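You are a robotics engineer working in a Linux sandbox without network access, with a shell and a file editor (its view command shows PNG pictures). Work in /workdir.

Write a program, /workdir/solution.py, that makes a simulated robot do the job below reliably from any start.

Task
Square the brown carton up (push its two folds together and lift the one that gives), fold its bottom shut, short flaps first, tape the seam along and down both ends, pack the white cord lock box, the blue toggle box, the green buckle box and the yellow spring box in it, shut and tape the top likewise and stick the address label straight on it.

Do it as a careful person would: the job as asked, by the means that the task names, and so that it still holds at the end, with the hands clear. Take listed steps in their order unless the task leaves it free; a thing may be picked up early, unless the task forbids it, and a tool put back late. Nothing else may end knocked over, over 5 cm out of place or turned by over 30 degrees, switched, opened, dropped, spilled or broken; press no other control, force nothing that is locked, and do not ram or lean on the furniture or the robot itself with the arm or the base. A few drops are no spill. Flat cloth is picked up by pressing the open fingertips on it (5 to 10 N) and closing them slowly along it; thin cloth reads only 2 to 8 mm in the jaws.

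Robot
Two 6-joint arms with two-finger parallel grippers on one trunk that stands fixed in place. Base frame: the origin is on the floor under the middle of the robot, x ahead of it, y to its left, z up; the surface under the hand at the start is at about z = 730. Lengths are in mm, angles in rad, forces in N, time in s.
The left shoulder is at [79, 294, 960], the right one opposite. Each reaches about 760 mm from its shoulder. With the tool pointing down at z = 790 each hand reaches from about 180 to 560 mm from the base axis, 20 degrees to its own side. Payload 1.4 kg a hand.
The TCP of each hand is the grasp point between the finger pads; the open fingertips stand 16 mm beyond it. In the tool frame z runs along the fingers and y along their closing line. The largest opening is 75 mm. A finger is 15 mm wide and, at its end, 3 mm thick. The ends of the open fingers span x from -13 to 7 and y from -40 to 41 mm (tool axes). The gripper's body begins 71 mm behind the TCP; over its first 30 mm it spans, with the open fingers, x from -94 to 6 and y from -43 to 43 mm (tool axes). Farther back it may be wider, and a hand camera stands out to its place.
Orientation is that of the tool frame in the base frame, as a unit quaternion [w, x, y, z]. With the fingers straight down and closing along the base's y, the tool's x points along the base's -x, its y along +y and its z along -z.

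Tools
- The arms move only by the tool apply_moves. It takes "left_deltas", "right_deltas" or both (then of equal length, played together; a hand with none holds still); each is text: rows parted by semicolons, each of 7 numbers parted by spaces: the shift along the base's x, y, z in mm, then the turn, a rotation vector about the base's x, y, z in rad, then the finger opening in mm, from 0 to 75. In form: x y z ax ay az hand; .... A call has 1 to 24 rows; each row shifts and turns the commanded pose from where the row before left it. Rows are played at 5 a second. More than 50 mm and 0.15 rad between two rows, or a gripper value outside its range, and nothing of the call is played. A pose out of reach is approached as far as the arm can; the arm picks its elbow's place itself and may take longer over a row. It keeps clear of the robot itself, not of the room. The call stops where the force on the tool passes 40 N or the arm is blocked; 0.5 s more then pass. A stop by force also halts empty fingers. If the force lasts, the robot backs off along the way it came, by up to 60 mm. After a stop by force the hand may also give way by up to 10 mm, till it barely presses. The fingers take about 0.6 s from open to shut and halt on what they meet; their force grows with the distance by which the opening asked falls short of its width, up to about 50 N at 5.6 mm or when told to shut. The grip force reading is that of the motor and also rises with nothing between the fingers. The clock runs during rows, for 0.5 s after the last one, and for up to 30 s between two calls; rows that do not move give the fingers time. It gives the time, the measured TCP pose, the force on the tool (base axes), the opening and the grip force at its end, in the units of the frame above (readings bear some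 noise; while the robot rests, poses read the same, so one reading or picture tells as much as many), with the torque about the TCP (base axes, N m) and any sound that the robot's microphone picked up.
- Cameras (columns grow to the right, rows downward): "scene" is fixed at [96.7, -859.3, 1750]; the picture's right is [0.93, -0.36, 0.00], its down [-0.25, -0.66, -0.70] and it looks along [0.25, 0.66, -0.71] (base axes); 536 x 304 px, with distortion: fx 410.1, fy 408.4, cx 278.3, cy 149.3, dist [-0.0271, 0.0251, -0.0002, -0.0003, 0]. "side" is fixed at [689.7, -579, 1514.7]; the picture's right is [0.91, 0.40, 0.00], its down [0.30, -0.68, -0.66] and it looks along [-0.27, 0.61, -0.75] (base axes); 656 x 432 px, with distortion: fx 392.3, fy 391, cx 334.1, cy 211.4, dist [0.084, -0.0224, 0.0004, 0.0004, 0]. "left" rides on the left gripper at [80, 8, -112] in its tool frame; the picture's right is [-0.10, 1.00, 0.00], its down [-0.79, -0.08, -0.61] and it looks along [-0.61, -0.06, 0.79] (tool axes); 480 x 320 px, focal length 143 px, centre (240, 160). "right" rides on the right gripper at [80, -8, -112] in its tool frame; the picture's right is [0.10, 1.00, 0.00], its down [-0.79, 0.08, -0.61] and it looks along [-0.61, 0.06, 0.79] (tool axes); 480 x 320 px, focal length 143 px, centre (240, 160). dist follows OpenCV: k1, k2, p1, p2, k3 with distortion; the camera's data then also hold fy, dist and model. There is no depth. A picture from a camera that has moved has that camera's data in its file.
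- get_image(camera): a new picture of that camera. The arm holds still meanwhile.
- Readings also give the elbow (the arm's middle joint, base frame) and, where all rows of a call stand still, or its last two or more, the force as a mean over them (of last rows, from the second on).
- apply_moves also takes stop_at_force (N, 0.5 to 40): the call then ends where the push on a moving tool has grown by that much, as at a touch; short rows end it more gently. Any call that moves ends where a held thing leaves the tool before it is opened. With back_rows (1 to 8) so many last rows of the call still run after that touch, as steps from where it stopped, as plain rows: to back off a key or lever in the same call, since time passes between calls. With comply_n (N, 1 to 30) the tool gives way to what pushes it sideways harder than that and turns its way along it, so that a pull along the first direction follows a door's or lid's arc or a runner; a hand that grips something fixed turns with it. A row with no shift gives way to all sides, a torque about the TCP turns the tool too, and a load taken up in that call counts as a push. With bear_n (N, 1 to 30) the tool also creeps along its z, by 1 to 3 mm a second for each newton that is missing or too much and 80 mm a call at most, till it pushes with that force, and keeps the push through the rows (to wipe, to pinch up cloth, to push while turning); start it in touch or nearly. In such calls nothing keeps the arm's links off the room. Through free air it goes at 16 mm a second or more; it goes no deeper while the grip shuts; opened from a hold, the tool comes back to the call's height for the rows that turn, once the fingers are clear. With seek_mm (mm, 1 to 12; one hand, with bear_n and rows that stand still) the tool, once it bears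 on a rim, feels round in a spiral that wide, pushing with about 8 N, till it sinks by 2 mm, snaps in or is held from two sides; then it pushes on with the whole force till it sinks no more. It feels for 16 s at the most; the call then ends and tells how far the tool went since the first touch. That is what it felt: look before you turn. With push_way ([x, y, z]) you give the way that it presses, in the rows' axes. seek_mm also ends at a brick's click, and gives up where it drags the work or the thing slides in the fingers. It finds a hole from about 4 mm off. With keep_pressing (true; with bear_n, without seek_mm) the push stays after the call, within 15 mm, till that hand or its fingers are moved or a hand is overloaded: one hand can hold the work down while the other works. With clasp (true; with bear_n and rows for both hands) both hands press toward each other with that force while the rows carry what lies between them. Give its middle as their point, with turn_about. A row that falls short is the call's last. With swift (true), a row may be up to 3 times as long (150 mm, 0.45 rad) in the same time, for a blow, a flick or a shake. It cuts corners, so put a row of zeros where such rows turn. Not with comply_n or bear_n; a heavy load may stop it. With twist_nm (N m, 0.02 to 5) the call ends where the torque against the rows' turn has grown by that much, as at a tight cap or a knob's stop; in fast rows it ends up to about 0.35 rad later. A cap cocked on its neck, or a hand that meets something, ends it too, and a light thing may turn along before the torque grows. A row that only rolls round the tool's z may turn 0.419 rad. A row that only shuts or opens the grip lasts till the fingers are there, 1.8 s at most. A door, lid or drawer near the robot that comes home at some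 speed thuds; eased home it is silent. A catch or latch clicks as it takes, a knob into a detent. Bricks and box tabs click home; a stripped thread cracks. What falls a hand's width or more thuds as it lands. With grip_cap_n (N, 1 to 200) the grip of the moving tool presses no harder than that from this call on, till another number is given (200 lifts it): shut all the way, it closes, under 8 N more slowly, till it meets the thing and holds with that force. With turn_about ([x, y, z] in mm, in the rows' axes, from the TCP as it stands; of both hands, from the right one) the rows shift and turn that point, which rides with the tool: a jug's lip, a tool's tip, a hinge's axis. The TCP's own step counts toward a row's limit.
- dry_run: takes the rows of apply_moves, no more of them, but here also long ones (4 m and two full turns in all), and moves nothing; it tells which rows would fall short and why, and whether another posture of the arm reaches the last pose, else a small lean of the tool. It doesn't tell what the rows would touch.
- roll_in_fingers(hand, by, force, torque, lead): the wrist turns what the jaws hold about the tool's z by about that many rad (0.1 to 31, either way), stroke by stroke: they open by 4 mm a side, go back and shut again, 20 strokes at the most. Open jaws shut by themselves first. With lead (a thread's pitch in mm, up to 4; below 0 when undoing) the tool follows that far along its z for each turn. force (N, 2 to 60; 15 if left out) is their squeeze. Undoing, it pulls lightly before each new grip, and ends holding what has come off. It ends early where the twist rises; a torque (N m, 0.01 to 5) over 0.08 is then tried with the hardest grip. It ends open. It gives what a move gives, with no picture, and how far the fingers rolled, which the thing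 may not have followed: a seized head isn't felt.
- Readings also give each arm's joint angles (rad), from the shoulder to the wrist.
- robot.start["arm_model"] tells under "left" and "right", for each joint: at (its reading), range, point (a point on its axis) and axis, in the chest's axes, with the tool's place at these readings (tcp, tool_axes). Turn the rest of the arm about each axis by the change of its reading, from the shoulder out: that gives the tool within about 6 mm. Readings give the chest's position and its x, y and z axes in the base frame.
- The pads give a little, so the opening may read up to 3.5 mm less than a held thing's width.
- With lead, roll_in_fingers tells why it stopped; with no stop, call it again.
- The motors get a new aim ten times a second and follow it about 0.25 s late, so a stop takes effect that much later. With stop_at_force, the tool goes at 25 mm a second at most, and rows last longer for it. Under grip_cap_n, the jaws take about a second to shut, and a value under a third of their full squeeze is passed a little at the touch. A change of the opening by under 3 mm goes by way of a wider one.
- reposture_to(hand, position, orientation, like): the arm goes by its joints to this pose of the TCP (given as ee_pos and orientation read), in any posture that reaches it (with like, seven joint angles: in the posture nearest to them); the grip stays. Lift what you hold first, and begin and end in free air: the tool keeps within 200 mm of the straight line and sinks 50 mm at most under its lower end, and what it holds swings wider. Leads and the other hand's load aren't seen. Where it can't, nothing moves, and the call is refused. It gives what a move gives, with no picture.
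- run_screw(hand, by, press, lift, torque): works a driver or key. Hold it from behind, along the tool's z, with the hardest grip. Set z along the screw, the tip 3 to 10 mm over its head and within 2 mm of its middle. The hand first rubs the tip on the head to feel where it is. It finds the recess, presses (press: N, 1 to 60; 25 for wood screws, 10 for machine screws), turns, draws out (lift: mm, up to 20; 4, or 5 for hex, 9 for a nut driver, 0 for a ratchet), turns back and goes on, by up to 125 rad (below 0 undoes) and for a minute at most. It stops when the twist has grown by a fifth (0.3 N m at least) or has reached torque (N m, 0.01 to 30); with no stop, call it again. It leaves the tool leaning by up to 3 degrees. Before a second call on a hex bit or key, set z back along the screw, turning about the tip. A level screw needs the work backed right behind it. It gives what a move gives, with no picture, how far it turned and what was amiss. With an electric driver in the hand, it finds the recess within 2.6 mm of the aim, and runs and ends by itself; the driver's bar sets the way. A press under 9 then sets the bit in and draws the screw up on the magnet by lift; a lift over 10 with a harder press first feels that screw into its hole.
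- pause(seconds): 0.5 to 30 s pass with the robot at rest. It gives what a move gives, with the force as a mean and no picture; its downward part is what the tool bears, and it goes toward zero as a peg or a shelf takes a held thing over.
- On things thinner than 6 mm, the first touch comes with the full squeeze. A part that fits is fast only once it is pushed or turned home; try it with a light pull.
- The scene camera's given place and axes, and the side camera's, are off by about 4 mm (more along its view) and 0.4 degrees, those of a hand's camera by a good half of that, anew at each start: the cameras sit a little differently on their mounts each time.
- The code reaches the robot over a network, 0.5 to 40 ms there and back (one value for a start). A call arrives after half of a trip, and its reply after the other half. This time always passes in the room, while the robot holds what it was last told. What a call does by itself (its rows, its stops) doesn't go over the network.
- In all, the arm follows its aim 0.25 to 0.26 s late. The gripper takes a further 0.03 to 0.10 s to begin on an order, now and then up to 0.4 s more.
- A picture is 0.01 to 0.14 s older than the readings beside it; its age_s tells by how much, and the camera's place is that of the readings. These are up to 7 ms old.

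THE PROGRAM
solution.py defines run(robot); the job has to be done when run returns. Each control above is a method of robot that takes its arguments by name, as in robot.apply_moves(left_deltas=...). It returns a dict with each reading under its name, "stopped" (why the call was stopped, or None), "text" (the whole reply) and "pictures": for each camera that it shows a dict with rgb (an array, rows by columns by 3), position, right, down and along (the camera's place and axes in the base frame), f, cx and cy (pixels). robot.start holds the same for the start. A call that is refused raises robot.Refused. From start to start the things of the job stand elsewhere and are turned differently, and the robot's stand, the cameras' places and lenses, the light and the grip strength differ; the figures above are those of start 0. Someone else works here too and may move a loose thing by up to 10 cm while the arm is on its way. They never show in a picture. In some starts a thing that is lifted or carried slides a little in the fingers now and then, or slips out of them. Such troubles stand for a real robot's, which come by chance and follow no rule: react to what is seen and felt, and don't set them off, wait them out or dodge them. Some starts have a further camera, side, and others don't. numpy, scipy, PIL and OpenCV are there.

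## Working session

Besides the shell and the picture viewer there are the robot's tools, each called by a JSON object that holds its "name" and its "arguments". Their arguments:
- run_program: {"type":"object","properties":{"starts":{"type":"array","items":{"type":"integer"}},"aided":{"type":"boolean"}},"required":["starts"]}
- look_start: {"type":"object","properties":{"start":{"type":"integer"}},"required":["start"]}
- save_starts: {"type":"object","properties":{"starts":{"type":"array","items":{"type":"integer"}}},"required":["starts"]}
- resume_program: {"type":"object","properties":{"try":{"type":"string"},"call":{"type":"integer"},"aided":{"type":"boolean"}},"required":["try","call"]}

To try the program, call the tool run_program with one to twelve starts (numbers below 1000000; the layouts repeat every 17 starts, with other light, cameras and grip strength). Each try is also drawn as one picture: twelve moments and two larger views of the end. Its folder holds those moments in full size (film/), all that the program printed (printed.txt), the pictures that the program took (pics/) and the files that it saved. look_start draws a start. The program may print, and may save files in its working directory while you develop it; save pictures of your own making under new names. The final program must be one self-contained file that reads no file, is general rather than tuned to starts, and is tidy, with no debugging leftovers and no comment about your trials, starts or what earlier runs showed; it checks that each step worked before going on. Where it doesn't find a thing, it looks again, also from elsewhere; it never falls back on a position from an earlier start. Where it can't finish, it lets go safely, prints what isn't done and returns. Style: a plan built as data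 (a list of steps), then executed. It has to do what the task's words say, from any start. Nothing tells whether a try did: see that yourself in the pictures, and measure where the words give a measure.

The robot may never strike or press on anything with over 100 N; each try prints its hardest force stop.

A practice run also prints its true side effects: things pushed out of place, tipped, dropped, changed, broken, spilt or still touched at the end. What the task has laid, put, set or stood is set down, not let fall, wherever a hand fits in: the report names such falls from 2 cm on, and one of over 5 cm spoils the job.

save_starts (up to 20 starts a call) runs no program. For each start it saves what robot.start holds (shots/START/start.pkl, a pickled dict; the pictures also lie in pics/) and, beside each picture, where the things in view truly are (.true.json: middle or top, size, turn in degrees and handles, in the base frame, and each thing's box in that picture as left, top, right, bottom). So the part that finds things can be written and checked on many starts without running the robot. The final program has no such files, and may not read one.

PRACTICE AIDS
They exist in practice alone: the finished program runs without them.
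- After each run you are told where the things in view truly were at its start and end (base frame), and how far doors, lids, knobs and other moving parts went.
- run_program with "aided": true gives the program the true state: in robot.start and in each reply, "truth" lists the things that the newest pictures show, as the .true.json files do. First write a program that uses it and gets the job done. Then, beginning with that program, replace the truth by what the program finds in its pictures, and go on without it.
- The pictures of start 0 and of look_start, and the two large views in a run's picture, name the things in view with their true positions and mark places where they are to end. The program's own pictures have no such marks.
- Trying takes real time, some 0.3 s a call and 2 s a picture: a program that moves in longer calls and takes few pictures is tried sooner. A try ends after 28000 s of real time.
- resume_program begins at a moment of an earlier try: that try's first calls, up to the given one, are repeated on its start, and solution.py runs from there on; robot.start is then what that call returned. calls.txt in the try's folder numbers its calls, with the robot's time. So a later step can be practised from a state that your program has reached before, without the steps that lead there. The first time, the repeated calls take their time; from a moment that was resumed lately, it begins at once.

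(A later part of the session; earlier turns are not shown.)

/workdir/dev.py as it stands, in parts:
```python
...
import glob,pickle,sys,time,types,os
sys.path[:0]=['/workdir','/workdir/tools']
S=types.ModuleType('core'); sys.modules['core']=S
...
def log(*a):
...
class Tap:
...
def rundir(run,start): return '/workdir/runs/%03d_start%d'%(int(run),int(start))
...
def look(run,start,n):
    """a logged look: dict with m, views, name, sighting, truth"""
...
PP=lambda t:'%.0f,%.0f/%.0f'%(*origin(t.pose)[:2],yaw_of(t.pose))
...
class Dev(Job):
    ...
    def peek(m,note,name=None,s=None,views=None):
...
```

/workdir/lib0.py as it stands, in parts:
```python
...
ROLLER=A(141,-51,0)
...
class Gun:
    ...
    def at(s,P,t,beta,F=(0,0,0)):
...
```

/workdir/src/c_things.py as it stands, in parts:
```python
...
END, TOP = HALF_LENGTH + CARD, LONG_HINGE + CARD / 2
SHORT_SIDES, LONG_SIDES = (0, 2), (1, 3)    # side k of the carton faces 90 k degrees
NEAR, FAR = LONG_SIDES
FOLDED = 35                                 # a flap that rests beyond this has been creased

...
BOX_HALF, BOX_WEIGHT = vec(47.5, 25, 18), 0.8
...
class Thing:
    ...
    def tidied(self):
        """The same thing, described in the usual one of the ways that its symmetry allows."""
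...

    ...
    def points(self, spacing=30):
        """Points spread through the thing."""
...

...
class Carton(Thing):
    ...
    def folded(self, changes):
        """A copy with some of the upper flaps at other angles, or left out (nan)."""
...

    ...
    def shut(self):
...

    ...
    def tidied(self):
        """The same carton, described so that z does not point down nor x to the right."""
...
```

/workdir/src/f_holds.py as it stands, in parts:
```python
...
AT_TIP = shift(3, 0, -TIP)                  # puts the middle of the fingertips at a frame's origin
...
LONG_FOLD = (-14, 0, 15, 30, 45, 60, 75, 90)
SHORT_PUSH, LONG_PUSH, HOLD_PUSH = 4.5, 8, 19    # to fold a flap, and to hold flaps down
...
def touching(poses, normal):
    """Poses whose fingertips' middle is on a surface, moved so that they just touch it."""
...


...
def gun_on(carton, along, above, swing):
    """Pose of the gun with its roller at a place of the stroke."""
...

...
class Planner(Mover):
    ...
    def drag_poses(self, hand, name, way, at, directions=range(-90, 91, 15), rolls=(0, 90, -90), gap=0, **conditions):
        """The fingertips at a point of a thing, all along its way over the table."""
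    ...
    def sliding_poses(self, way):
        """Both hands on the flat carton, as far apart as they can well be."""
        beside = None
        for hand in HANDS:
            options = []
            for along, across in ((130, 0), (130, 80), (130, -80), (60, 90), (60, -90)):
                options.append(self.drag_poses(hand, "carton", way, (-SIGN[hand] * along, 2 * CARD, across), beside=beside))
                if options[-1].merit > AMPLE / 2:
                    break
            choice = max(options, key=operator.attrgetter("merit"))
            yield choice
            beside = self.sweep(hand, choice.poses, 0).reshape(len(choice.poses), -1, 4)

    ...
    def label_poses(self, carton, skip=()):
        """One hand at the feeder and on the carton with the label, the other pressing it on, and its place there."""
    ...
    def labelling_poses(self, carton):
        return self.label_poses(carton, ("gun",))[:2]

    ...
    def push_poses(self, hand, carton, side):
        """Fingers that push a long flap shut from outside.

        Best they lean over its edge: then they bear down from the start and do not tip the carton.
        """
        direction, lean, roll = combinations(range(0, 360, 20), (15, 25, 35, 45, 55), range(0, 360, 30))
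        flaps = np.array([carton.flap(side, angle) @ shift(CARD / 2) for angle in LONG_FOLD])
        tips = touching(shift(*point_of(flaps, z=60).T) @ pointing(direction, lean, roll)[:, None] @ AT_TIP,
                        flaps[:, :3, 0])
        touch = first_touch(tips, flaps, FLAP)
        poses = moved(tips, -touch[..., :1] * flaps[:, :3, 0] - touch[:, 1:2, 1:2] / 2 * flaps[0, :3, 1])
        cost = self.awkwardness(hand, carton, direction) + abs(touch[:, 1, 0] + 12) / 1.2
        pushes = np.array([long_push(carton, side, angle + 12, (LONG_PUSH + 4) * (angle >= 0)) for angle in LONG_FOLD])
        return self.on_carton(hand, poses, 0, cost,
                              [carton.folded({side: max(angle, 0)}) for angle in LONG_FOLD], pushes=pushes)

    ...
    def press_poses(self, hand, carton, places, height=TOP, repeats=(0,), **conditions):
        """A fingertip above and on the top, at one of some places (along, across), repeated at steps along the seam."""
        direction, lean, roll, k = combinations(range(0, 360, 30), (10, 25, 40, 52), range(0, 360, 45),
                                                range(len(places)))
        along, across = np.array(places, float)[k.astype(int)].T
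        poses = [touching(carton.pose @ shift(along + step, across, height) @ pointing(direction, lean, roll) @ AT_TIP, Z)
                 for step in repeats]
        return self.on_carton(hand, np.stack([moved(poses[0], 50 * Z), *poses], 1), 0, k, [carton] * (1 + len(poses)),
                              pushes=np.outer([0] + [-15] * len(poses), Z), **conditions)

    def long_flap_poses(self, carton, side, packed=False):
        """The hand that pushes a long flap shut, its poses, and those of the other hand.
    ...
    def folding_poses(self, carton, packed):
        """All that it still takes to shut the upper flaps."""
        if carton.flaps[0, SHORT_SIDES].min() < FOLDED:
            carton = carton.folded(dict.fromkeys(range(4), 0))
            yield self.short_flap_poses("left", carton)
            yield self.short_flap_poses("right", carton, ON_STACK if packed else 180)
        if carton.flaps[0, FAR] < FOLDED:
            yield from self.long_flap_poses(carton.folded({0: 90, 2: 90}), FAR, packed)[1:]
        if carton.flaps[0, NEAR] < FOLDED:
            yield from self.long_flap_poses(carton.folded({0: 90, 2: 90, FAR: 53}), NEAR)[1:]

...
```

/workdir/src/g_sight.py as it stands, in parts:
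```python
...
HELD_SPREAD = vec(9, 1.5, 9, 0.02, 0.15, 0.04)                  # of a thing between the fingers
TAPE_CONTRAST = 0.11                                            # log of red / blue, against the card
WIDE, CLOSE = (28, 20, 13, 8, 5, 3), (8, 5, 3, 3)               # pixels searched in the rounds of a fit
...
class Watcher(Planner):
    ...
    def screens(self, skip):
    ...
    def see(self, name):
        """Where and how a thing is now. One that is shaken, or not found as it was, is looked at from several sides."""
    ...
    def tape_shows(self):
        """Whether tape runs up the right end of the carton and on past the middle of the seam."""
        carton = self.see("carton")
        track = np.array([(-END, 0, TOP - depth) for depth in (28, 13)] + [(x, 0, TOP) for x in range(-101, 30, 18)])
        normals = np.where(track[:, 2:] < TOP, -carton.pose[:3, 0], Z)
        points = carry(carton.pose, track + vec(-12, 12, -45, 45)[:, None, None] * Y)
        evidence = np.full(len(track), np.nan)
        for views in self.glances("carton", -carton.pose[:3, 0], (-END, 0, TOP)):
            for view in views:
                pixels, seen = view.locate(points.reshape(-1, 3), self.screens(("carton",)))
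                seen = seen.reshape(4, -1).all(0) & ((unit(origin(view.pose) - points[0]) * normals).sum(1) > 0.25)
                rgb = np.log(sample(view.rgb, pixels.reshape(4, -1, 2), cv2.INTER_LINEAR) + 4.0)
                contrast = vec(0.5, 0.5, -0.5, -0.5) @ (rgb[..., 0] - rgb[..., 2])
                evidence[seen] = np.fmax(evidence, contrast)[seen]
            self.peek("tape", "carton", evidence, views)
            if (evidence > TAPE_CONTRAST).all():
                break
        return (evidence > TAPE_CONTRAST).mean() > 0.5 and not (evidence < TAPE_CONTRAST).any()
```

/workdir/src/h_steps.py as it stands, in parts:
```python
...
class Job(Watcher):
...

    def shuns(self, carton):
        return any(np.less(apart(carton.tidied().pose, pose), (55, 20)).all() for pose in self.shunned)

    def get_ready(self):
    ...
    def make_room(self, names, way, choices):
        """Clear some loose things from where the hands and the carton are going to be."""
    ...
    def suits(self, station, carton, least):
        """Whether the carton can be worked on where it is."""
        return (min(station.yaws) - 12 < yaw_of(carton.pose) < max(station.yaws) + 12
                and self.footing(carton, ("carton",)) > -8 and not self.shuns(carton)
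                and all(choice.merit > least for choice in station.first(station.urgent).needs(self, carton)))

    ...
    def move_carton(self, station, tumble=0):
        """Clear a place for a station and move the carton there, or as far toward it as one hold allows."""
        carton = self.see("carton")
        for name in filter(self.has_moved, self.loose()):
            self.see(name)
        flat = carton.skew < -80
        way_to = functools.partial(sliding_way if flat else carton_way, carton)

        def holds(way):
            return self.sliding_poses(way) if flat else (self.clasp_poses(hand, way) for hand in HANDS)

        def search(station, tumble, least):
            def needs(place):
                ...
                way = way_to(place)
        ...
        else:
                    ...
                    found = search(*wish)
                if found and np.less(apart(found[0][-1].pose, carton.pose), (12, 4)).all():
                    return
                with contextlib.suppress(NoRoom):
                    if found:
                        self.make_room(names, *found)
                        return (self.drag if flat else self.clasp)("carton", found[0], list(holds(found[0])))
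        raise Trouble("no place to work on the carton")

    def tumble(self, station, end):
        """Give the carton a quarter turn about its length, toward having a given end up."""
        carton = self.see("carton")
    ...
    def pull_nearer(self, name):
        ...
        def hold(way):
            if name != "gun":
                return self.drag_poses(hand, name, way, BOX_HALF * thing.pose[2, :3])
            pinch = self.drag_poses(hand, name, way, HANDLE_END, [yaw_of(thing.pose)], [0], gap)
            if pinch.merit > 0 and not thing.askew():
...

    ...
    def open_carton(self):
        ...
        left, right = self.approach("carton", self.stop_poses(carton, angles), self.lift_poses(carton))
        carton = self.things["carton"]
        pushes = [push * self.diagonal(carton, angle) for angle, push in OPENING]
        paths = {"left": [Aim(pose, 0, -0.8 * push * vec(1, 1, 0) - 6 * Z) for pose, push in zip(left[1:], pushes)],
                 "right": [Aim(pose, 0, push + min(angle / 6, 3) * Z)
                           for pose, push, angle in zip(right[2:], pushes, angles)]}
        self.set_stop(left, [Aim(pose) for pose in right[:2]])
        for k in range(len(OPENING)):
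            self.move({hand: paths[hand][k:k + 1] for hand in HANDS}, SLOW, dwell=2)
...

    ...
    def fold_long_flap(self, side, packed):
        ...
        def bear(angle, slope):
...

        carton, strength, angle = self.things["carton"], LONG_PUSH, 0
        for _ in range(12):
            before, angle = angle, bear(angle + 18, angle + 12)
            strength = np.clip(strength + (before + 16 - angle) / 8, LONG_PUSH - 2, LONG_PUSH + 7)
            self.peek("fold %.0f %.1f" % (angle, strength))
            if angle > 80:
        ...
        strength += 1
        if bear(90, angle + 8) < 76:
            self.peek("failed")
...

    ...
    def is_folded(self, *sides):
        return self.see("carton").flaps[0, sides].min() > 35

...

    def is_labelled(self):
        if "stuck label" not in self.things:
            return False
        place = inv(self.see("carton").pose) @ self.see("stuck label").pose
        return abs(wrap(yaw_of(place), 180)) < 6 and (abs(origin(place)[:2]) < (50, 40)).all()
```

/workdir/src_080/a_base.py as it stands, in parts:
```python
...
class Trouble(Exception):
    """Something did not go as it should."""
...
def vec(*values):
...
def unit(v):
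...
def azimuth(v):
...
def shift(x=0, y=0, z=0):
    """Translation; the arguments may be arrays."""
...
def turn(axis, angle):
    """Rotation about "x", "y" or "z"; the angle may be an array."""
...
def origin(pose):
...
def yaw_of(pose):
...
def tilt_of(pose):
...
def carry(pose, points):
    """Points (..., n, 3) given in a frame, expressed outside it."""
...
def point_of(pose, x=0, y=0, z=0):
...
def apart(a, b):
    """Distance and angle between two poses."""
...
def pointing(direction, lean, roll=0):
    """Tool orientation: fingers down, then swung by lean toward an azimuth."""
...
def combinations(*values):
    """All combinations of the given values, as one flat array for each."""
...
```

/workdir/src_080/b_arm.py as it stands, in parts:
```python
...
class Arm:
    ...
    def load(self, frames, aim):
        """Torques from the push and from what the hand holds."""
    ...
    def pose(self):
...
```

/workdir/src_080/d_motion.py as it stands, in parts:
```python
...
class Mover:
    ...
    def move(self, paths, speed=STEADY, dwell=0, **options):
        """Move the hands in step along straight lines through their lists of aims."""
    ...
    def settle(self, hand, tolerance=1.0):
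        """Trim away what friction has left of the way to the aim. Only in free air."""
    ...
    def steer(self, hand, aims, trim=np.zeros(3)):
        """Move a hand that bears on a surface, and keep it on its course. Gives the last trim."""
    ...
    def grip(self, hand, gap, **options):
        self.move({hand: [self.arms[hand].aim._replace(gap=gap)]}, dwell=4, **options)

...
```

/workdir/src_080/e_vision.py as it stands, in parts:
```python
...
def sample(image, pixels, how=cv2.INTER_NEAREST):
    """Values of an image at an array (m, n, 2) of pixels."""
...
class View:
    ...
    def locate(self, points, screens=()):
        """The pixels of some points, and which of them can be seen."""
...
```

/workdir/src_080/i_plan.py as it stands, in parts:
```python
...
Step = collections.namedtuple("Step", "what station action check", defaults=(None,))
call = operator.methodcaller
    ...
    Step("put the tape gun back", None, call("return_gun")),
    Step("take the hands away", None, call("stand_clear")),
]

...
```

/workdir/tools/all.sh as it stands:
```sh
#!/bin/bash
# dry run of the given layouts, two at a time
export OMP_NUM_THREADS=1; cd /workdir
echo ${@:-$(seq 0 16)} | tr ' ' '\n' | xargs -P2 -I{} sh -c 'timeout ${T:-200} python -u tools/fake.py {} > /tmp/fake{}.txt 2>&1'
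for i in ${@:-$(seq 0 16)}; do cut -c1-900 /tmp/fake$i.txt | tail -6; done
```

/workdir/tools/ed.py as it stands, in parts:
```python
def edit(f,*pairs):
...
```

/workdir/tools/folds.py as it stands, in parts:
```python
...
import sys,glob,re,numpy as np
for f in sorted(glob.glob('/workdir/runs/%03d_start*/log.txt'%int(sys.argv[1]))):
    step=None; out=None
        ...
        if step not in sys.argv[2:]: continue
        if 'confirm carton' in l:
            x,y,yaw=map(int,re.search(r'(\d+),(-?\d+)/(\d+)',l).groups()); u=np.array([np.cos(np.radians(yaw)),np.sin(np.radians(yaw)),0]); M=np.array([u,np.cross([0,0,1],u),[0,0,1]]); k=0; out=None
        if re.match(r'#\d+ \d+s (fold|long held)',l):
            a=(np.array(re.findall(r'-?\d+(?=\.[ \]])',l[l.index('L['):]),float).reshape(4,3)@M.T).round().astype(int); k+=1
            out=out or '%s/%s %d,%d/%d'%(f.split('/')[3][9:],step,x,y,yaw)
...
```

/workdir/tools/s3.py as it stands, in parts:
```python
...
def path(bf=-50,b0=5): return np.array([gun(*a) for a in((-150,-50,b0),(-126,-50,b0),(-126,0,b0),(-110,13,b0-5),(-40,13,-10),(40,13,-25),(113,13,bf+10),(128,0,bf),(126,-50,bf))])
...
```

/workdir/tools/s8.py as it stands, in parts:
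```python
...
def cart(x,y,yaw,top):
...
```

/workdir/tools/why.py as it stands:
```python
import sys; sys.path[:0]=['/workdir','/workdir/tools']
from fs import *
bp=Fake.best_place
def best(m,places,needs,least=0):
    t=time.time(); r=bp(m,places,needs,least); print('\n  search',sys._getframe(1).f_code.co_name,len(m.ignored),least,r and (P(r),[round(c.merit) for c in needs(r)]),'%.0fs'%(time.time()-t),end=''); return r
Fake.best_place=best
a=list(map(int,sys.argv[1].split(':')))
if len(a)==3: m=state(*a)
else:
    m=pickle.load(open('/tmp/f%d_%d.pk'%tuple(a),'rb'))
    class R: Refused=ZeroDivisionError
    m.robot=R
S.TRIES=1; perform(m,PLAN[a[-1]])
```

```bash
cd /workdir && cat > /tmp/a.py <<'E'
import sys,re; sys.path[:0]=['/workdir','/workdir/tools']
from dev import *
for r in (79,80):
  for f in sorted(glob.glob('/workdir/runs/%03d_start*/log.txt'%r)):
    step=None;n=None
    for l in open(f):
        if l.startswith('=='): step=l.split()[1]
        if step!='18': continue
        if 'confirm carton' in l: n=l.split()[0][1:]
        if ' fold ' in l and l[0]=='#' and 'L[' in l and n:
            m=pickle.load(open(os.path.dirname(f)+'/v%03dcarc.pk'%int(n),'rb'))['m']; c=m.things['carton']; n=None
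            a=(np.array(re.findall(r'-?\d+(?=\.[ \]])',l[l.index('L['):]),float).reshape(4,3)@c.pose[:3,:3]).round().astype(int)
            txt=''
            for h in ('right','left'):
                Q=inv(c.pose)@m.arms[h].aim.pose; d=azimuth(Q[:3,2]); le=180-tilt_of(Q); ro=yaw_of(inv(pointing(d,le))@Q); txt+=' %s dir %d lean %.0f roll %.0f'%(h[0],d,le,ro)
            print(f.split('/')[3][1:],txt,'R',a[2],a[3])
E
OMP_NUM_THREADS=1 python /tmp/a.py; grep -n -A8 "^def pointing" src/a_base.py
```

```text
79_start11  r dir 0 lean 25 roll 180 l dir 159 lean 35 roll -120 R [5 1 2] [ 0  4 17]
79_start16  r dir 0 lean 25 roll -0 l dir -179 lean 45 roll -120 R [ 2 -3  4] [-1  3 19]
79_start4  r dir 0 lean 40 roll -0 l dir 158 lean 35 roll 180 R [ 12 -22   6] [ 2  2 14]
79_start6  r dir 0 lean 25 roll -0 l dir 179 lean 45 roll -120 R [ 2 -3  2] [ 0  4 18]
80_start17  r dir 0 lean 10 roll 180 l dir 170 lean 55 roll -90 R [ 3 -1  1] [ 0  2 16]
80_start18  r dir -30 lean 52 roll 90 l dir -46 lean 35 roll 60 R [ 1 -3  3] [ 1 -1  6]
80_start20  r dir 0 lean 40 roll 0 l dir 162 lean 55 roll -30 R [  9 -23   6] [ 2  1 14]
80_start20  r dir 0 lean 40 roll -0 l dir 155 lean 35 roll -150 R [  8 -20   5] [ 1  1 14]
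80_start20  r dir 0 lean 25 roll -0 l dir 172 lean 45 roll -90 R [3 1 6] [ 1  5 18]
80_start22  r dir 0 lean 25 roll 0 l dir -179 lean 55 roll -60 R [ 2 -3  3] [-1  4 16]
80_start24  r dir 0 lean 10 roll 180 l dir 172 lean 55 roll -90 R [3 1 0] [-1  3 18]
80_start25  r dir 0 lean 25 roll 0 l dir -179 lean 45 roll -120 R [ 3 -6  5] [-1  4 19]
80_start26  r dir 0 lean 40 roll 0 l dir 158 lean 35 roll -150 R [  8 -20   4] [ 2  1 15]
80_start29  r dir 0 lean 25 roll -0 l dir 161 lean 35 roll -120 R [ 2 -2  3] [ 0  4 20]
80_start30  r dir 0 lean 40 roll 0 l dir 159 lean 35 roll -150 R [  6 -18   5] [ 2  1 14]
80_start31  r dir 0 lean 52 roll 0 l dir 179 lean 55 roll -30 R [  8 -15   4] [ 1  2 14]
80_start31  r dir 0 lean 40 roll 0 l dir -178 lean 55 roll -30 R [ 10 -17   5] [ 2  0 14]
80_start31  r dir 0 lean 40 roll -0 l dir -176 lean 55 roll -30 R [  8 -19   5] [ 2  2 13]
80_start31  r dir -30 lean 52 roll 90 l dir -179 lean 45 roll -90 R [-2 -5  4] [ 0  2 18]
143:def pointing(direction, lean, roll=0):
144-    """Tool orientation: fingers down, then swung by lean toward an azimuth."""
145-    return turn("z", direction) @ turn("y", 180 - np.asarray(lean)) @ turn("z", roll)
146-
147-
148-def combinations(*values):
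149-    """All combinations of the given values, as one flat array for each."""
150-    return [grid.ravel().astype(float) for grid in np.meshgrid(*values, indexing="ij")]
151-
```

```bash
cd /workdir && python tools/folds.py 80 5 6 | cut -c1-190;  OMP_NUM_THREADS=1 timeout 200 python tools/why.py 80:18:18 | head -20
```

```text
17/5 373,-4/100 |20 L0,-5 f-6,3 R-1,-3 f7,0 |30 L-11,-2 f-8,3 R0,-3 f6,0 60 88 |he L2,-1 f1,10 R-2,0 f0,0 => +3,-4/+1 fl[100 0 99 53 ]
17/6 376,-10/101 |24 L3,-5 f-7,0 R-2,-5 f8,1 |42 L3,-4 f-6,-2 R7,-6 f8,3 61 82 |he L-1,-1 f0,0 R8,-1 f-1,10 => -3,+2/+0 fl[100 53 99 53 ]
18/5 434,-99/85 |21 L0,0 f8,1 R3,-7 f-8,2 |28 L0,0 f8,0 R-14,-3 f-10,4 43 90 |he L-2,3 f0,0 R10,-20 f0,4 => +30,+0/-5 fl[ 99 0 100 36 ]
18/6 464,-99/81 |31 L-5,-9 f7,2 R9,-3 f-7,0 |46 L11,-1 f7,3 R6,-3 f-6,-1 60 75 90 |he L6,-2 f0,7 R1,-2 f0,0 => -6,+2/+1 fl[ 99 53 100 35 ]
20/5 400,40/101 |26 L6,-7 f-6,2 R-2,0 f7,-2 |53 L5,-8 f-5,2 R-1,0 f5,0 78 90 |he L-1,-2 f0,10 R-1,-1 f0,1 => +2,+1/-1 fl[100 0 100 53 ]
20/6 402,36/100 |25 L4,-3 f-8,1 R-1,-6 f8,2 |49 L6,-2 f-6,-1 R-4,1 f5,3 74 90 |he L2,-2 f-1,-1 R0,1 f-1,11 => -5,+0/+1 fl[100 54 100 53 ]
22/5 431,78/99 |23 L3,-6 f-8,2 R-1,1 f7,-1 |44 L0,-5 f-6,5 R-1,0 f6,0 82 |he L9,-21 f0,4 R-1,1 f0,0 => +27,+3/+5 fl[99 -1 99 37 ]
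22/6 457,81/104 |30 L7,-4 f-8,0 R-6,-6 f8,1 |47 L6,-3 f-5,0 R7,-1 f7,4 65 85 |he L2,-4 f-1,0 R0,-1 f0,8 => -5,-1/+1 fl[99 53 99 39 ]
24/5 401,37/94 |27 L8,-7 f-7,3 R-1,-1 f7,0 |50 L-2,-8 f-7,4 R-2,-1 f4,1 69 88 |he L-6,-3 f-1,9 R0,0 f0,0 => -3,+0/+2 fl[99 -1 99 53 ]
24/6 398,36/96 |28 L6,-3 f-6,-1 R-3,-5 f8,1 |47 L6,-3 f-6,0 R6,-2 f7,3 64 85 |he L3,-2 f0,0 R10,-2 f1,9 => +2,+0/+4 fl[99 54 99 53 ]
25/5 375,32/99 |23 L5,-5 f-8,2 R0,0 f7,-3 |46 L0,-8 f-7,3 R-1,0 f6,-3 67 87 |he L-10,-2 f-1,9 R1,0 f0,1 => -1,+0/+1 fl[ 97 -1 100 53 ]
25/6 373,31/99 |23 L4,-2 f-8,-2 R-1,-2 f7,2 |42 L4,-2 f-6,-1 R4,-2 f8,2 59 80 90 |he L0,-1 f1,-1 R7,0 f1,11 => +2,+1/+2 fl[ 97 54 100 53 ]
26/5 375,-6/100 |22 L3,-5 f-8,3 R0,-3 f7,-1 |42 L-2,-6 f-7,2 R0,-2 f7,0 67 90 |he L-2,-2 f0,9 R0,-2 f1,0 => -1,+1/+1 fl[100 0 100 54 ]
26/6 374,-7/101 |24 L3,-2 f-8,-1 R-2,-4 f8,2 |44 L4,-3 f-6,-1 R4,-4 f8,3 64 84 |he L1,-1 f1,1 R9,-1 f1,10 => +2,+2/+1 fl[100 54 100 54 ]
29/5 372,36/99 |25 L7,-5 f-7,2 R-1,-1 f6,0 |50 L5,-6 f-5,4 R-1,-1 f6,-1 74 90 |he L0,-3 f-1,8 R0,-1 f0,0 => +2,-2/+1 fl[100 -1 100 53 ]
29/6 372,32/99 |26 L5,-4 f-7,-2 R-3,-4 f7,3 |44 L5,-4 f-6,-1 R7,-4 f7,3 64 87 |he L2,-4 f-1,0 R10,-1 f2,10 => +1,+2/+2 fl[100 54 99 53 ]
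30/5 403,39/97 |26 L7,-8 f-7,3 R0,0 f7,-1 |48 L-1,-8 f-6,2 R0,0 f5,-1 69 89 |he L-3,-4 f-1,8 R1,-1 f-1,0 => -1,+0/+0 fl[100 -1 100 53 ]
30/6 402,39/98 |24 L6,-3 f-8,0 R0,-6 f8,0 |50 L7,-3 f-5,0 R-4,1 f5,3 73 90 |he L2,-2 f0,0 R1,0 f0,9 => -5,-3/+1 fl[100 54 100 53 ]
31/5 491,34/131 |33 L14,-13 f-6,3 R-1,1 f6,0 |44 L-12,-2 f-8,3 R-2,1 f6,1 53 75 90 |he L-3,0 f0,11 R-1,0 f-1,0 => +2,+3/+2 fl[100 -2 99 53 ]
31/6 493,37/133 |20 L2,-7 f-8,-2 R0,1 f8,3 |38 L2,-7 f-7,-3 R3,-1 f9,3 57 78 89 |he L-5,-5 f-1,1 R13,0 f3,12 => +10,+11/+7 fl[99 54 99 53 ]
 (merit -25)fold the far top flap: no room for the hands
```

```bash
cd /workdir && X="see carton|confirm carton|see gun"; echo 17; tools/lh 80 17 612 700 "$X"; echo 22; tools/lh 80 22 640 670 "$X"; echo 24; tools/lh 80 24 560 662 "$X"; echo 30; tools/lh 80 30 510 540 "$X"
```

```text
17
#612 see white 38/22 rlls 380,468/-1 err [1 7 0] 0.2
#617 confirm white 27/12 lrs 380,468/-1 err [1 7 0] 0.1
#624 TROUBLE pack box 1 of 4: the fingers missed the white cord lock box
#633 see white 16/12 ls 379,470/-1 err [1 6 0] 1.3
#638 see white 34/18 lls 380,473/0 err [2 9 0] 1.9
#642 see white 51/22 llls 380,471/-1 err [2 7 0] 1.2
#647 confirm white 19/9 ls 381,472/-2 err [3 8 0] -0.5
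#654 put white 350,285/25
#663 see white 35/0 lrs 346,288/25 err [1 6 0] 0.3
#668 confirm white 37/0 lrs 347,287/25 err [2 5 0] -0.2
#678 held left 18/14 lrs 401,9/5 err [3 1 -14] -5.3 tilt 16
#678 TROUBLE pack box 1 of 4: the white cord lock box has slid in the fingers
#682 put white 347,287/25
#694 clasp 405,15/110 [30, 29]
22
#640 packed green 38/3 lrs 445,-5/9 err [4 -2 0] -0.5
== 16 pack box 4 of 4 #640 1092s
#640 see yellow 60/8 lrs 605,427/-71 err [6 0 0] 3.0
#645 confirm yellow 76/11 lrs 606,428/-74 err [7 1 0] -0.2
#652 TROUBLE pack box 4 of 4: the fingers missed the yellow spring box
#662 see yellow 44/12 lrs 641,433/-75 err [9 0 0] 2.1
#666 see yellow 79/22 lrls 640,434/-77 err [8 1 0] 0.1
#667 drag yellow spring box 513,405/-77 [30]
24
#562 held left 29/8 lrs 410,3/11 err [-4 6 0] -0.4 tilt 16
#568 in L[-3 -1 1][0 -1 -1] R[-4 0 -5][1 0 1]
#574 packed yellow 38/1 lrs 409,-4/7 err [-4 4 2] -0.4
== 16 pack box 4 of 4 #574 984s
#574 see green 28/0 lrs 546,199/65 err [-3 2 0] 0.1 tilt 90
#574 drag green buckle box 466,301/65 [22]
#579 confirm green 49/2 lrs 547,202/65 err [-2 5 0] -0.2 tilt 90
#587 see green 28/12 lrs 517,219/65 err [-2 3 7] 2.1 tilt 180
#587 drag green buckle box 433,319/65 [15]
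#592 confirm green 38/12 lrs 512,223/64 err [-7 7 7] 1.5 tilt 180
#600 see green 28/18 lrs 511,217/50 err [-7 0 7] -12.7 tilt 180
#604 see green 32/24 lrls 512,225/64 err [-6 8 7] 1.3 tilt 180
#609 see green 33/21 lrlrs 512,219/56 err [-6 2 7] -6.9 tilt 180
#609 TROUBLE pack box 4 of 4: no box can be taken
#619 clasp 435,15/110 [30, 30]
#632 see green 27/6 lrs 517,222/61 err [-1 5 7] -1.9 tilt 180
#638 confirm green 36/12 lrs 517,220/64 err [-1 3 7] 0.6 tilt 180
#643 TROUBLE pack box 4 of 4: the fingers missed the green buckle box
#653 see green 44/2 lrs 514,221/63
#657 see green 67/7 lrls 515,220/63
#662 see green 94/7 lrlrs 515,221/62
30
#510 see green 89/20 lrls 444,393/-30 err [0 2 0] -0.1
#515 confirm green 69/4 lrs 444,394/-30 err [0 3 0] 0.3
#522 TROUBLE pack box 3 of 4: the fingers missed the green buckle box
#531 see green 62/20 lrs 454,406/-30 err [0 2 0] 1.4
#535 see green 88/11 lrls 454,405/-31 err [0 1 0] 0.2
```

```bash
cd /workdir && tools/lg 80 24 "green" 0 574 | cut -c1-110| head -20; cat > /tmp/a.py <<'E'
import sys,re; sys.path[:0]=['/workdir','/workdir/tools']
from dev import *
for r in (80,):
  for f in sorted(glob.glob('/workdir/runs/%03d_start*/log.txt'%r)):
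    L=open(f).read().split('\n')
    for i,l in enumerate(L):
        if re.search('confirm (white|blue|green|yellow)',l) and 'drag' not in L[i-1]:
            n=int(l.split()[0][1:]); o=pickle.load(open(glob.glob(os.path.dirname(f)+'/v%03d???c.pk'%n)[0],'rb')); m=o['m']; t=o['sighting'].thing
            T=[x for x in o['truth'] if x['name']==o['name']]
            miss='missed' in L[i+1]+L[i+2]
            P=m.arms['left'].aim.pose; Q=inv(t.pose)@P
            if T:
                e=(origin(t.pose)-T[0]['centre'])@P[:3,:3]
                if miss or abs(e[1])>5 or abs(Q[2,1])>.1 or abs(Q[2,0])>.4: print(f.split('/')[3][9:],n,PP(t),'tilt %.0f lean %.0f'%(np.degrees(np.arcsin(Q[2,1])),np.degrees(np.arcsin(Q[2,0]))),'err',e.round(),'MISS'*miss, 'up',t.pose[2,:3].round())
E
OMP_NUM_THREADS=1 python /tmp/a.py
```

```text
#493 see green 58/7 d2.1 lrs 602,34/-113 err [-3 4 0] 0.0
#493 drag green buckle box 549,153/-113 [9]
#498 confirm green 90/3 d1.3 lrs 603,34/-113 err [-2 4 0] -0.0
#506 see green 37/33 d2.7 lrs 555,84/-105 err [-5 11 -7] 12.4 tilt 90
#511 see green 43/39 d2.2 lrls 556,74/-106 err [-4 1 -7] 11.1 tilt 90
#516 see green 65/86 d1.4 lrlrs 559,82/-117 err [-1 9 -7] 0.2 tilt 90
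#520 see green 93/2 d1.1 rlrls 558,76/63 err [-2 3 0] 0.3 tilt 90
#524 see green 120/4 d0.9 lrlrs 558,77/63 err [-2 4 0] 0.4 tilt 90
#524 drag green buckle box 545,206/63 [18]
#532 confirm green 47/3 d1.5 lrs 558,77/63 err [-2 4 0] 0.2 tilt 90
#540 see green 48/3 d1.5 lrs 548,201/66 err [-1 4 0] 0.9 tilt 90
#574 see green 28/0 d3.2 lrs 546,199/65 err [-3 2 0] 0.1 tilt 90
#574 drag green buckle box 466,301/65 [22]
17 48 332,217/29 tilt 16 lean -0 err [-3.  4.  1.]  up [0. 0. 1.]
17 617 380,468/-1 tilt 8 lean -0 err [-1.  7.  1.] MISS up [0. 0. 1.]
17 647 381,472/-2 tilt 16 lean -0 err [-3.  8.  2.]  up [0. 0. 1.]
17 777 320,377/-1 tilt 0 lean -0 err [-2.  6.  0.]  up [0. 0. 1.]
17 808 606,139/68 tilt -16 lean -10 err [-6.  0.  1.]  up [0. 0. 1.]
17 827 606,139/68 tilt -16 lean -10 err [-6. -0.  1.]  up [0. 0. 1.]
17 849 382,370/0 tilt 0 lean -8 err [-3.  7.  0.]  up [0. 0. 1.]
18 475 695,306/-21 tilt 0 lean -50 err [ 0.  6. -0.]  up [0. 0. 1.]
18 528 654,444/48 tilt 0 lean -50 err [-4.  4.  5.]  up [0. 0. 1.]
18 584 539,509/4 tilt 16 lean -10 err [-1.  5.  2.]  up [0. 0. 1.]
20 409 334,345/18 tilt 0 lean -0 err [ 2.  6. -0.]  up [0. 0. 1.]
20 471 522,243/87 tilt 0 lean -0 err [-3.  5.  0.]  up [0. 0. 1.]
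20 505 600,403/111 tilt -16 lean -0 err [-5.  3. -1.]  up [0. 0. 1.]
22 593 556,268/33 tilt -16 lean -10 err [-6. -2.  2.]  up [0. 0. 1.]
22 645 606,428/-74 tilt 16 lean -0 err [-2.  6.  2.] MISS up [0. 0. 1.]
22 685 522,407/-77 tilt 8 lean 10 err [-0.  7.  1.]  up [0. 0. 1.]
24 414 488,253/32 tilt -8 lean -0 err [-0.  7. -1.]  up [0. 0. 1.]
24 437 498,242/0 tilt 0 lean -0 err [ 4.  7. -0.]  up [0. 0. 1.]
24 549 453,335/9 tilt 0 lean -8 err [ 1.  7. -0.]  up [0. 0. 1.]
24 638 517,220/64 tilt -88 lean -2 err [-1.  3. -7.] MISS up [0. 1. 0.]
24 689 409,330/-1 tilt 0 lean -8 err [ 4.  6. -1.]  up [0. 0. 1.]
25 433 376,368/7 tilt 0 lean -0 err [-2.  5.  0.]  up [0. 0. 1.]
25 482 376,421/1 tilt 0 lean -0 err [-1.  6.  0.]  up [0. 0. 1.]
25 511 572,96/-73 tilt 0 lean -30 err [ 1.  4. -1.]  up [0. 0. 1.]
25 532 407,423/-0 tilt 0 lean -0 err [-1.  6.  0.]  up [0. 0. 1.]
26 432 289,328/14 tilt 0 lean 10 err [2. 7. 0.]  up [0. 0. 1.]
26 450 323,332/25 tilt 0 lean -0 err [-1.  6.  0.]  up [0. 0. 1.]
29 409 421,259/20 tilt 0 lean -0 err [ 5.  6. -0.]  up [0. 0. 1.]
29 443 230,378/27 tilt 16 lean 19 err [6. 8. 4.]  up [0. 0. 1.]
29 517 377,287/-1 tilt 0 lean -8 err [ 8.  5. -1.]  up [0. 0. 1.]
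29 550 376,350/47 tilt 0 lean -16 err [ 1.  8. -0.]  up [0. 0. 1.]
29 595 376,351/47 tilt 0 lean -0 err [ 1.  9. -0.]  up [0. 0. 1.]
30 409 285,203/-12 tilt -16 lean 10 err [ 0.  0. -0.]  up [0. 0. 1.]
30 515 444,394/-30 tilt 0 lean -0 err [ 1.  3. -0.] MISS up [0. 0. 1.]
30 541 454,405/-31 tilt 8 lean 10 err [0. 1. 0.]  up [0. 0. 1.]
30 588 240,338/44 tilt 16 lean 10 err [1. 3. 1.]  up [0. 0. 1.]
31 403 514,200/75 tilt -8 lean -0 err [-1. -6.  1.]  up [0. 0. 1.]
31 432 514,199/75 tilt 0 lean 20 err [-1. -6. -0.]  up [0. 0. 1.]
31 467 439,332/75 tilt 0 lean -0 err [-3. -6.  0.]  up [0. 0. 1.]
31 499 676,384/-37 tilt 0 lean -40 err [-6.  3.  5.]  up [0. 0. 1.]
31 612 614,495/3 tilt 16 lean -29 err [-8.  2.  5.]  up [0. 0. 1.]
```

```bash
cd /workdir && cat > /tmp/e.py <<'E'
import sys; sys.path[:0]=['/workdir/tools']
from ed import *
edit('c_things.py',('FOLDED = 35 ','FOLDED = 42 '))
edit('g_sight.py',('''TAPE_CONTRAST = 0.11                                            # log of red / blue''','''TAPE_CONTRAST = 0.05                                            # log of red / green'''),
('for depth in (28, 13)]','for depth in (34, 15)]'),('normals).sum(1) > 0.25)','normals).sum(1) > 0.3)'),
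('(rgb[..., 0] - rgb[..., 2])','(rgb[..., 0] - rgb[..., 1])'))
edit('d_motion.py',('aim._replace(gap=gap)]}, dwell=4, **options)','aim._replace(gap=gap)]}, dwell=4 if gap else 8, **options)'))
edit('f_holds.py',('''        tips = touching(shift(*point_of(flaps, z=60).T) @ pointing(direction, lean, roll)[:, None] @ AT_TIP,
                        flaps[:, :3, 0])
''','''        points = origin(flaps @ shift(z=np.interp(LONG_FOLD, (15, 60), (60, 54))))
        tips = touching(shift(*points.T) @ pointing(direction, lean, roll)[:, None] @ AT_TIP, flaps[:, :3, 0])
'''),
('''        """A fingertip above and on the top, at one of some places (along, across), repeated at steps along the seam."""
        direction, lean, roll, k = combinations(range(0, 360, 30), (10, 25, 40, 52), range(0, 360, 45),
                                                range(len(places)))
        along, across = np.array(places, float)[k.astype(int)].T
        poses = [touching(carton.pose @ shift(along + step, across, height) @ pointing(direction, lean, roll) @ AT_TIP, Z)
                 for step in repeats]
''','''        """A fingertip above and on the top, at one of some places (along, across), repeated at steps along the seam.

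        The pads have to touch: the edges of the fingers are slippery.
        """
        *angles, k = combinations(range(0, 360, 30), (10, 25, 40, 52), range(0, 360, 30), range(len(places)))
        on_pads = abs(pointing(*angles)[:, 2, 0]) < 0.45
        tools, k = pointing(*angles)[on_pads] @ AT_TIP, k[on_pads]
        along, across = np.array(places, float)[k.astype(int)].T
        poses = [touching(carton.pose @ shift(along + step, across, height) @ tools, Z) for step in repeats]
'''),
('''        options = []
        for hand in ("left",) if packed''','''        carton, options = carton.folded(dict.fromkeys(SHORT_SIDES, 90)), []
        for hand in ("left",) if packed'''),
('self.long_flap_poses(carton.folded({0: 90, 2: 90}), FAR, packed)','self.long_flap_poses(carton, FAR, packed)'),
('carton.folded({0: 90, 2: 90, FAR: 53})','carton.folded({FAR: 53})'))
edit('h_steps.py',('''    def shuns(self, carton):
        return any(np.less(apart(carton.tidied().pose, pose), (55, 20)).all() for pose in self.shunned)
''','''    def shuns(self, carton, within=(55, 20)):
        return any(np.less(apart(carton.tidied().pose, pose), within).all() for pose in self.shunned)
'''),('and not self.shuns(carton)\n','and not self.shuns(carton, (30, 10))\n'),
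('''                if found and np.less(apart(found[0][-1].pose, carton.pose), (12, 4)).all():
                    return
                with contextlib.suppress(NoRoom):
                    if found:
                        self.make_room(names, *found)
                        return (self.drag if flat else self.clasp)("carton", found[0], list(holds(found[0])))
''','''                with contextlib.suppress(NoRoom):
                    if found:
                        way, choices = found
                        self.make_room(names, way, choices)
                        if np.greater(apart(way[-1].pose, carton.pose), (12, 4)).any():
                            (self.drag if flat else self.clasp)("carton", way, list(holds(way)))
                        return
'''),
('''                return self.drag_poses(hand, name, way, BOX_HALF * thing.pose[2, :3])
''','''                behind = -0.4 * unit(origin(inv(thing.pose) @ way[-1].pose))
                return self.drag_poses(hand, name, way, BOX_HALF * (thing.pose[2, :3] + behind))
'''),
('.flaps[0, sides].min() > 35','.flaps[0, sides].min() > FOLDED'),
('''        carton, strength, angle = self.things["carton"], LONG_PUSH, 0
        for _ in range(12):
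            before, angle = angle, bear(angle + 18, angle + 12)
            strength = np.clip(strength + (before + 16 - angle) / 8, LONG_PUSH - 2, LONG_PUSH + 7)
''','''        carton = self.things["carton"]
        angle = max(carton.flaps[0, side], 0)
        strength = LONG_PUSH if angle < 8 else 3        # a crease that has been bent gives easily at first
        for _ in range(12):
            before, angle = angle, bear(angle + 18, angle + 20)
            strength = np.clip(strength + (before + 16 - angle) / 8, LONG_PUSH - 2, LONG_PUSH + 7)
'''),
('''        if bear(90, angle + 8) < 76:''','''        if bear(90, 90) < 78:'''),
('''    def is_labelled(self):
        if "stuck label" not in self.things:
            return False
        place =''','''    def is_labelled(self):
        return "stuck label" in self.things and bool(self.see("stuck label"))

    def label_is_straight(self):
        place ='''))
edit('i_plan.py',('''    Step("take the hands away", None, call("stand_clear")),
''','''    Step("take the hands away and see the label lie straight", None, call("stand_clear"), call("label_is_straight")),
'''))
edit('f_holds.py',('''        return self.label_poses(carton, ("gun",))[:2]''','''        return self.label_poses(carton, ("gun",))[:2] if "label" in self.things else ()'''))
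edit('h_steps.py',('''        carton = self.see("carton")
        if "label" in self.things:
            self.see("label")
''','''        carton = self.see("carton")
        if "stuck label" in self.things:
            raise Trouble("the label is lost")
        if "label" in self.things:
            self.see("label")
'''))
E
python /tmp/e.py; grep -n -A6 "^def shift" src/a_base.py; cat > /tmp/a.py <<'E'
import sys; sys.path[:0]=['/workdir','/workdir/tools']
from dev import *
A=[];B=[]
for f in sorted(glob.glob('/workdir/runs/080_start*/v*cart.pk')):
    r,s=f.split('/')[3].split('_start'); o=look(r,s,os.path.basename(f)[1:-3]); m=o['m']; c=m.things['carton']
    track=np.array([(x,0,TOP) for x in range(-101,30,18)]); pts=carry(c.pose,track+vec(-12,12,-45,45,-58,58)[:,None,None]*Y); ev=np.full(8,np.nan)
    for v in o['views']:
        px,seen=v.locate(pts.reshape(-1,3),m.screens(('carton',))); seen=seen.reshape(6,-1).all(0)&(unit(origin(v.pose)-pts[0])[:,2]>.3)
        rgb=np.log(sample(v.rgb,px.reshape(6,-1,2),cv2.INTER_LINEAR)+4.); d=rgb[...,0]-rgb[...,1]
        ev[seen]=np.fmax(ev,vec(.5,.5,-.5,-.5,0,0)@d)[seen]; B+=list((vec(0,0,.5,.5,-.5,-.5)@d)[seen])
    A.append(np.nanmin(ev))
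print(np.sort(A)[:12].round(3).tolist(),np.percentile(B,[0,1,50,99,100]).round(3).tolist())
E
OMP_NUM_THREADS=1 python /tmp/a.py
```

```text
73:def shift(x=0, y=0, z=0):
74-    """Translation; the arguments may be arrays."""
75-    offset = np.stack(np.broadcast_arrays(x, y, z), -1)
76-    pose = np.zeros(offset.shape[:-1] + (4, 4)) + np.eye(4)
77-    pose[..., :3, 3] = offset
78-    return pose
79-
[0.117, 0.127, 0.128, 0.129, 0.13, 0.146, 0.146, 0.155, 0.167, 0.17, 0.171, 0.172] [-0.032, -0.011, 0.001, 0.026, 0.061]/tmp/a.py:11: RuntimeWarning: All-NaN slice encountered
  A.append(np.nanmin(ev))
```

```bash
cd /workdir && cp solution.py /tmp/driver.py && cat solution.py && cat > solution.py <<'E'
import sys; sys.path.insert(0,'/workdir')
from dev import *
def run(robot):
    o=pickle.load(open(rundir(80,17)+'/v291righ.pk','rb')); m=o['m']; m.robot=Tap(robot,291); Dev.SNAP=('x',)
    right=m.arms['right']; right.held=right.held.at(inv(right.pose())@o['sighting'].thing.pose); carton=m.things['carton'].shut()
    for name,side,tw,sw,F in (('base',0,0,0,4.8),('twist-3',0,-3,0,4.8),('base',0,0,0,4.8),('side+7',7,0,0,4.8),('side-7',-7,0,0,4.8),('swing-6',0,0,-6,4.8),('F3.5',0,-3,0,3.5),('twist-6',0,-6,0,4.8),('twist-9',0,-9,0,4.8),('F6',0,0,0,6)):
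        c=carton.at(carton.pose@shift(-END,side)@turn('z',tw)@shift(END))
        def roll(place,push=0,off=(0,0,0)):
            return Aim(gun_on(c,*np.add(STROKE[place],off)+(0,0,sw))@inv(right.held.pose),0,push*carton.pose[:3,0],point_of(right.held.pose,*ROLLER))
        log('--',name)
        m.move({'right':[roll('before')]},SLOW,dwell=1); m.settle('right'); m.move({'right':[roll('start')]},6)
        m.steer('right',[roll('start',F),roll('rise',F,(0,-22,0)),roll('rise',F-.3)]); m.peek('x')
        m.move({'right':[roll('rise',off=(-3,0,0)),roll('rise',off=(-20,0,0))]},6)
    print(''.join(l[:170].replace('. ',' ').replace('  ',' ').strip()+'\n' for l in open('log.txt') if 'steer' not in l))
E
(T=280 tools/all.sh 0 1 3 4 5 6 7 8 9 10 11 12 13 14 16 > /tmp/all.txt 2>&1 &)
```

```text
import sys; sys.path.insert(0,'/workdir')
from dev import *
def run(robot):
    drive(robot,troubles=9,minutes=62,snap=('failed',))
```

{"name": "resume_program", "arguments": {"try": "080_start17", "call": 291, "aided": true}}

```text
start 17: the program ran to its end; ended at 673 s after 100 calls; force stops 0; side effects: pk carton back bottom is still touched; pk carton front bottom is still touched; pk gun is still touched; picture: runs/081_start17/film.png
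truly, at the start (base frame, mm): brown carton middle [360.0, -31.0, 732.0], turned -71.0 degrees; white cord lock box middle [332.0, 212.0, 748.0], turned 29.0 degrees; brown carton inside top [322.0, -44.0, 808.0], turned -71.0 degrees; blue toggle box middle [457.0, 361.0, 748.0], turned 37.0 degrees; green buckle box middle [471.0, 257.0, 748.0], turned 160.0 degrees; yellow spring box middle [592.0, 223.0, 748.0], turned 68.0 degrees; address label middle [638.0, -318.0, 805.0], turned -106.0 degrees; brown carton front bottom flap middle [280.0, -58.0, 732.0], turned to 0.0 degrees (shut 90.0, open 0.0); brown carton left bottom flap middle [273.0, -24.0, 738.0], turned to 0.0 degrees (shut 90.0, open 0.0); brown carton left wall middle [348.0, 2.0, 738.0], turned to 2.0 degrees (shut 90.0, open 0.0); brown carton back bottom flap middle [329.0, -200.0, 741.0], turned to 0.0 degrees (shut 90.0, open 0.0); brown carton back wall middle [409.0, -172.0, 741.0], turned to 178.0 degrees (shut 90.0, open 0.0); brown carton front top flap middle [439.0, -3.0, 732.0], turned to 0.0 degrees (shut 90.0, open 0.0); brown carton left top flap middle [424.0, 29.0, 738.0], turned to 0.0 degrees (shut 90.0, open 0.0); brown carton right bottom flap middle [344.0, -232.0, 734.0], turned to -0.0 degrees (shut 90.0, open 0.0); brown carton back top flap middle [488.0, -145.0, 741.0], turned to 0.0 degrees (shut 90.0, open 0.0)
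truly, at the end (base frame, mm): brown carton middle [358.0, -94.0, 851.0], turned -63.0 degrees; white cord lock box middle [379.0, 461.0, 748.0], turned -1.0 degrees; brown carton inside top [426.0, -59.0, 891.0], turned -63.0 degrees; blue toggle box middle [457.0, 361.0, 748.0], turned 37.0 degrees; green buckle box middle [318.0, 371.0, 748.0], turned 179.0 degrees; yellow spring box middle [592.0, 223.0, 748.0], turned 68.0 degrees; address label middle [638.0, -318.0, 805.0], turned -106.0 degrees; brown carton left bottom flap middle [393.0, 3.0, 887.0], turned to 99.5 degrees (shut 90.0, open 0.0); brown carton left wall middle [378.0, 38.0, 851.0], turned to 87.5 degrees (shut 90.0, open 0.0); red tape gun middle [515.0, -234.0, 1028.0], turned -158.0 degrees; brown carton front bottom flap middle [392.0, -77.0, 897.0], turned to 90.5 degrees (shut 90.0, open 0.0); brown carton back bottom flap middle [464.0, -48.0, 897.0], turned to 90.5 degrees (shut 90.0, open 0.0); brown carton back wall middle [498.0, -31.0, 851.0], turned to 92.5 degrees (shut 90.0, open 0.0); brown carton left top flap middle [378.0, 38.0, 771.0], turned to 0.0 degrees (shut 90.0, open 0.0); brown carton right bottom flap middle [462.0, -128.0, 887.0], turned to 99.3 degrees (shut 90.0, open 0.0); brown carton front top flap middle [358.0, -94.0, 768.0], turned to 0.8 degrees (shut 90.0, open 0.0)
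truly, parts that move: brown carton front bottom flap turns from 90 (shut) to 0 (open) degrees: 0 at the start, 0 to 90.6 on the way, 90.5 at the end; brown carton left bottom flap turns from 90 (shut) to 0 (open) degrees: 0 at the start, 0 to 163.6 on the way, 99.5 at the end; brown carton left wall turns from 90 (shut) to 0 (open) degrees: 2 at the start, 2 to 135 on the way, 87.5 at the end; brown carton back bottom flap turns from 90 (shut) to 0 (open) degrees: 0 at the start, 0 to 90.6 on the way, 90.5 at the end; brown carton back wall turns from 90 (shut) to 0 (open) degrees: 178 at the start, 45 to 178 on the way, 92.5 at the end; brown carton front top flap turns from 90 (shut) to 0 (open) degrees: 0 at the start, -0.8 to 2.3 on the way, 0.8 at the end; brown carton left top flap turns from 90 (shut) to 0 (open) degrees: 0 at the start, 0 to 0 on the way, 0 at the end; brown carton right bottom flap turns from 90 (shut) to 0 (open) degrees: -0 at the start, -0 to 163.7 on the way, 99.3 at the end
-- base
!! 299 heard: rip
#299 555s x L[-2 5 -6.][ 0 2 26.] R[ 1 -3 -4.][ 3 -5 -4.] true 428,-62/117 sk3 [100 91 99 90.] roller [-124  14  -9.] swing -0 axis [-1 57 6.]
-- twist-3
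!! 302 heard: snap
#309 568s x L[-2 5 -6.][-2 3 27.] R[-2 -3 -3.][ 1 -4 -5.] true 428,-62/117 sk3 [100 91 99 91.] roller [-124  14  -8.] swing 0 axis [ 3 57 6.]
-- base
#319 581s x L[-2 5 -6.][-1 2 27.] R[-1 -3 -8.][ 2 -4 -6.] true 428,-62/117 sk3 [100 91 99 91.] roller [-125  11 -12.] swing -0 axis [ 3 57 6.]
-- side+7
#329 594s x L[-2 5 -6.][-1 2 25.] R[-2 -4 -6.][ 2 -5 -5.] true 428,-62/117 sk2 [100 91 99 91.] roller [-125  19  -9.] swing -0 axis [ 3 57 6.]
-- side-7
!! 338 heard: rip
!! 339 heard: rip
#339 607s x L[-2 5 -5.][-1 2 26.] R[-1 -4 -6.][ 2 -5 -5.] true 428,-62/117 sk2 [100 90 99 91.] roller [-125  3 -12.] swing -0 axis [ 3 57 6.]
-- swing-6
!! 342 heard: snap
#349 620s x L[-2 4 -5.][-1 2 25.] R[-1 -4 -5.][ 1 -5 -5.] true 428,-62/117 sk2 [100 90 99 91.] roller [-127  8 -13.] swing -5 axis [ 5 57 6.]
-- F3.5
#359 632s x L[-2 4 -5.][-0 2 26.] R[-1 -4 -2.][ 1 -4 -5.] true 428,-62/117 sk2 [100 90 99 91.] roller [-123  15  -9.] swing -0 axis [ 2 57 6.]
-- twist-6
#369 645s x L[-2 5 -6.][-2 2 26.] R[-1 -5 -3.][ 1 -5 -5.] true 428,-62/117 sk2 [100 90 99 91.] roller [-125  13 -10.] swing -0 axis [ 9 56 6.]
-- twist-9
#379 658s x L[-2 5 -6.][-1 2 24.] R[-1 -6 -4.][ 2 -6 -6.] true 428,-62/117 sk2 [100 90 99 91.] roller [-125  15  -9.] swing -0 axis [ 9 56 6.]
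-- F6
#389 671s x L[-1 5 -6.][-2 3 25.] R[-2 -3 -5.][ 3 -5 -5.] true 428,-62/117 sk2 [100 90 99 91.] roller [-125  14 -12.] swing -0 axis [ 0 57 6.]
```

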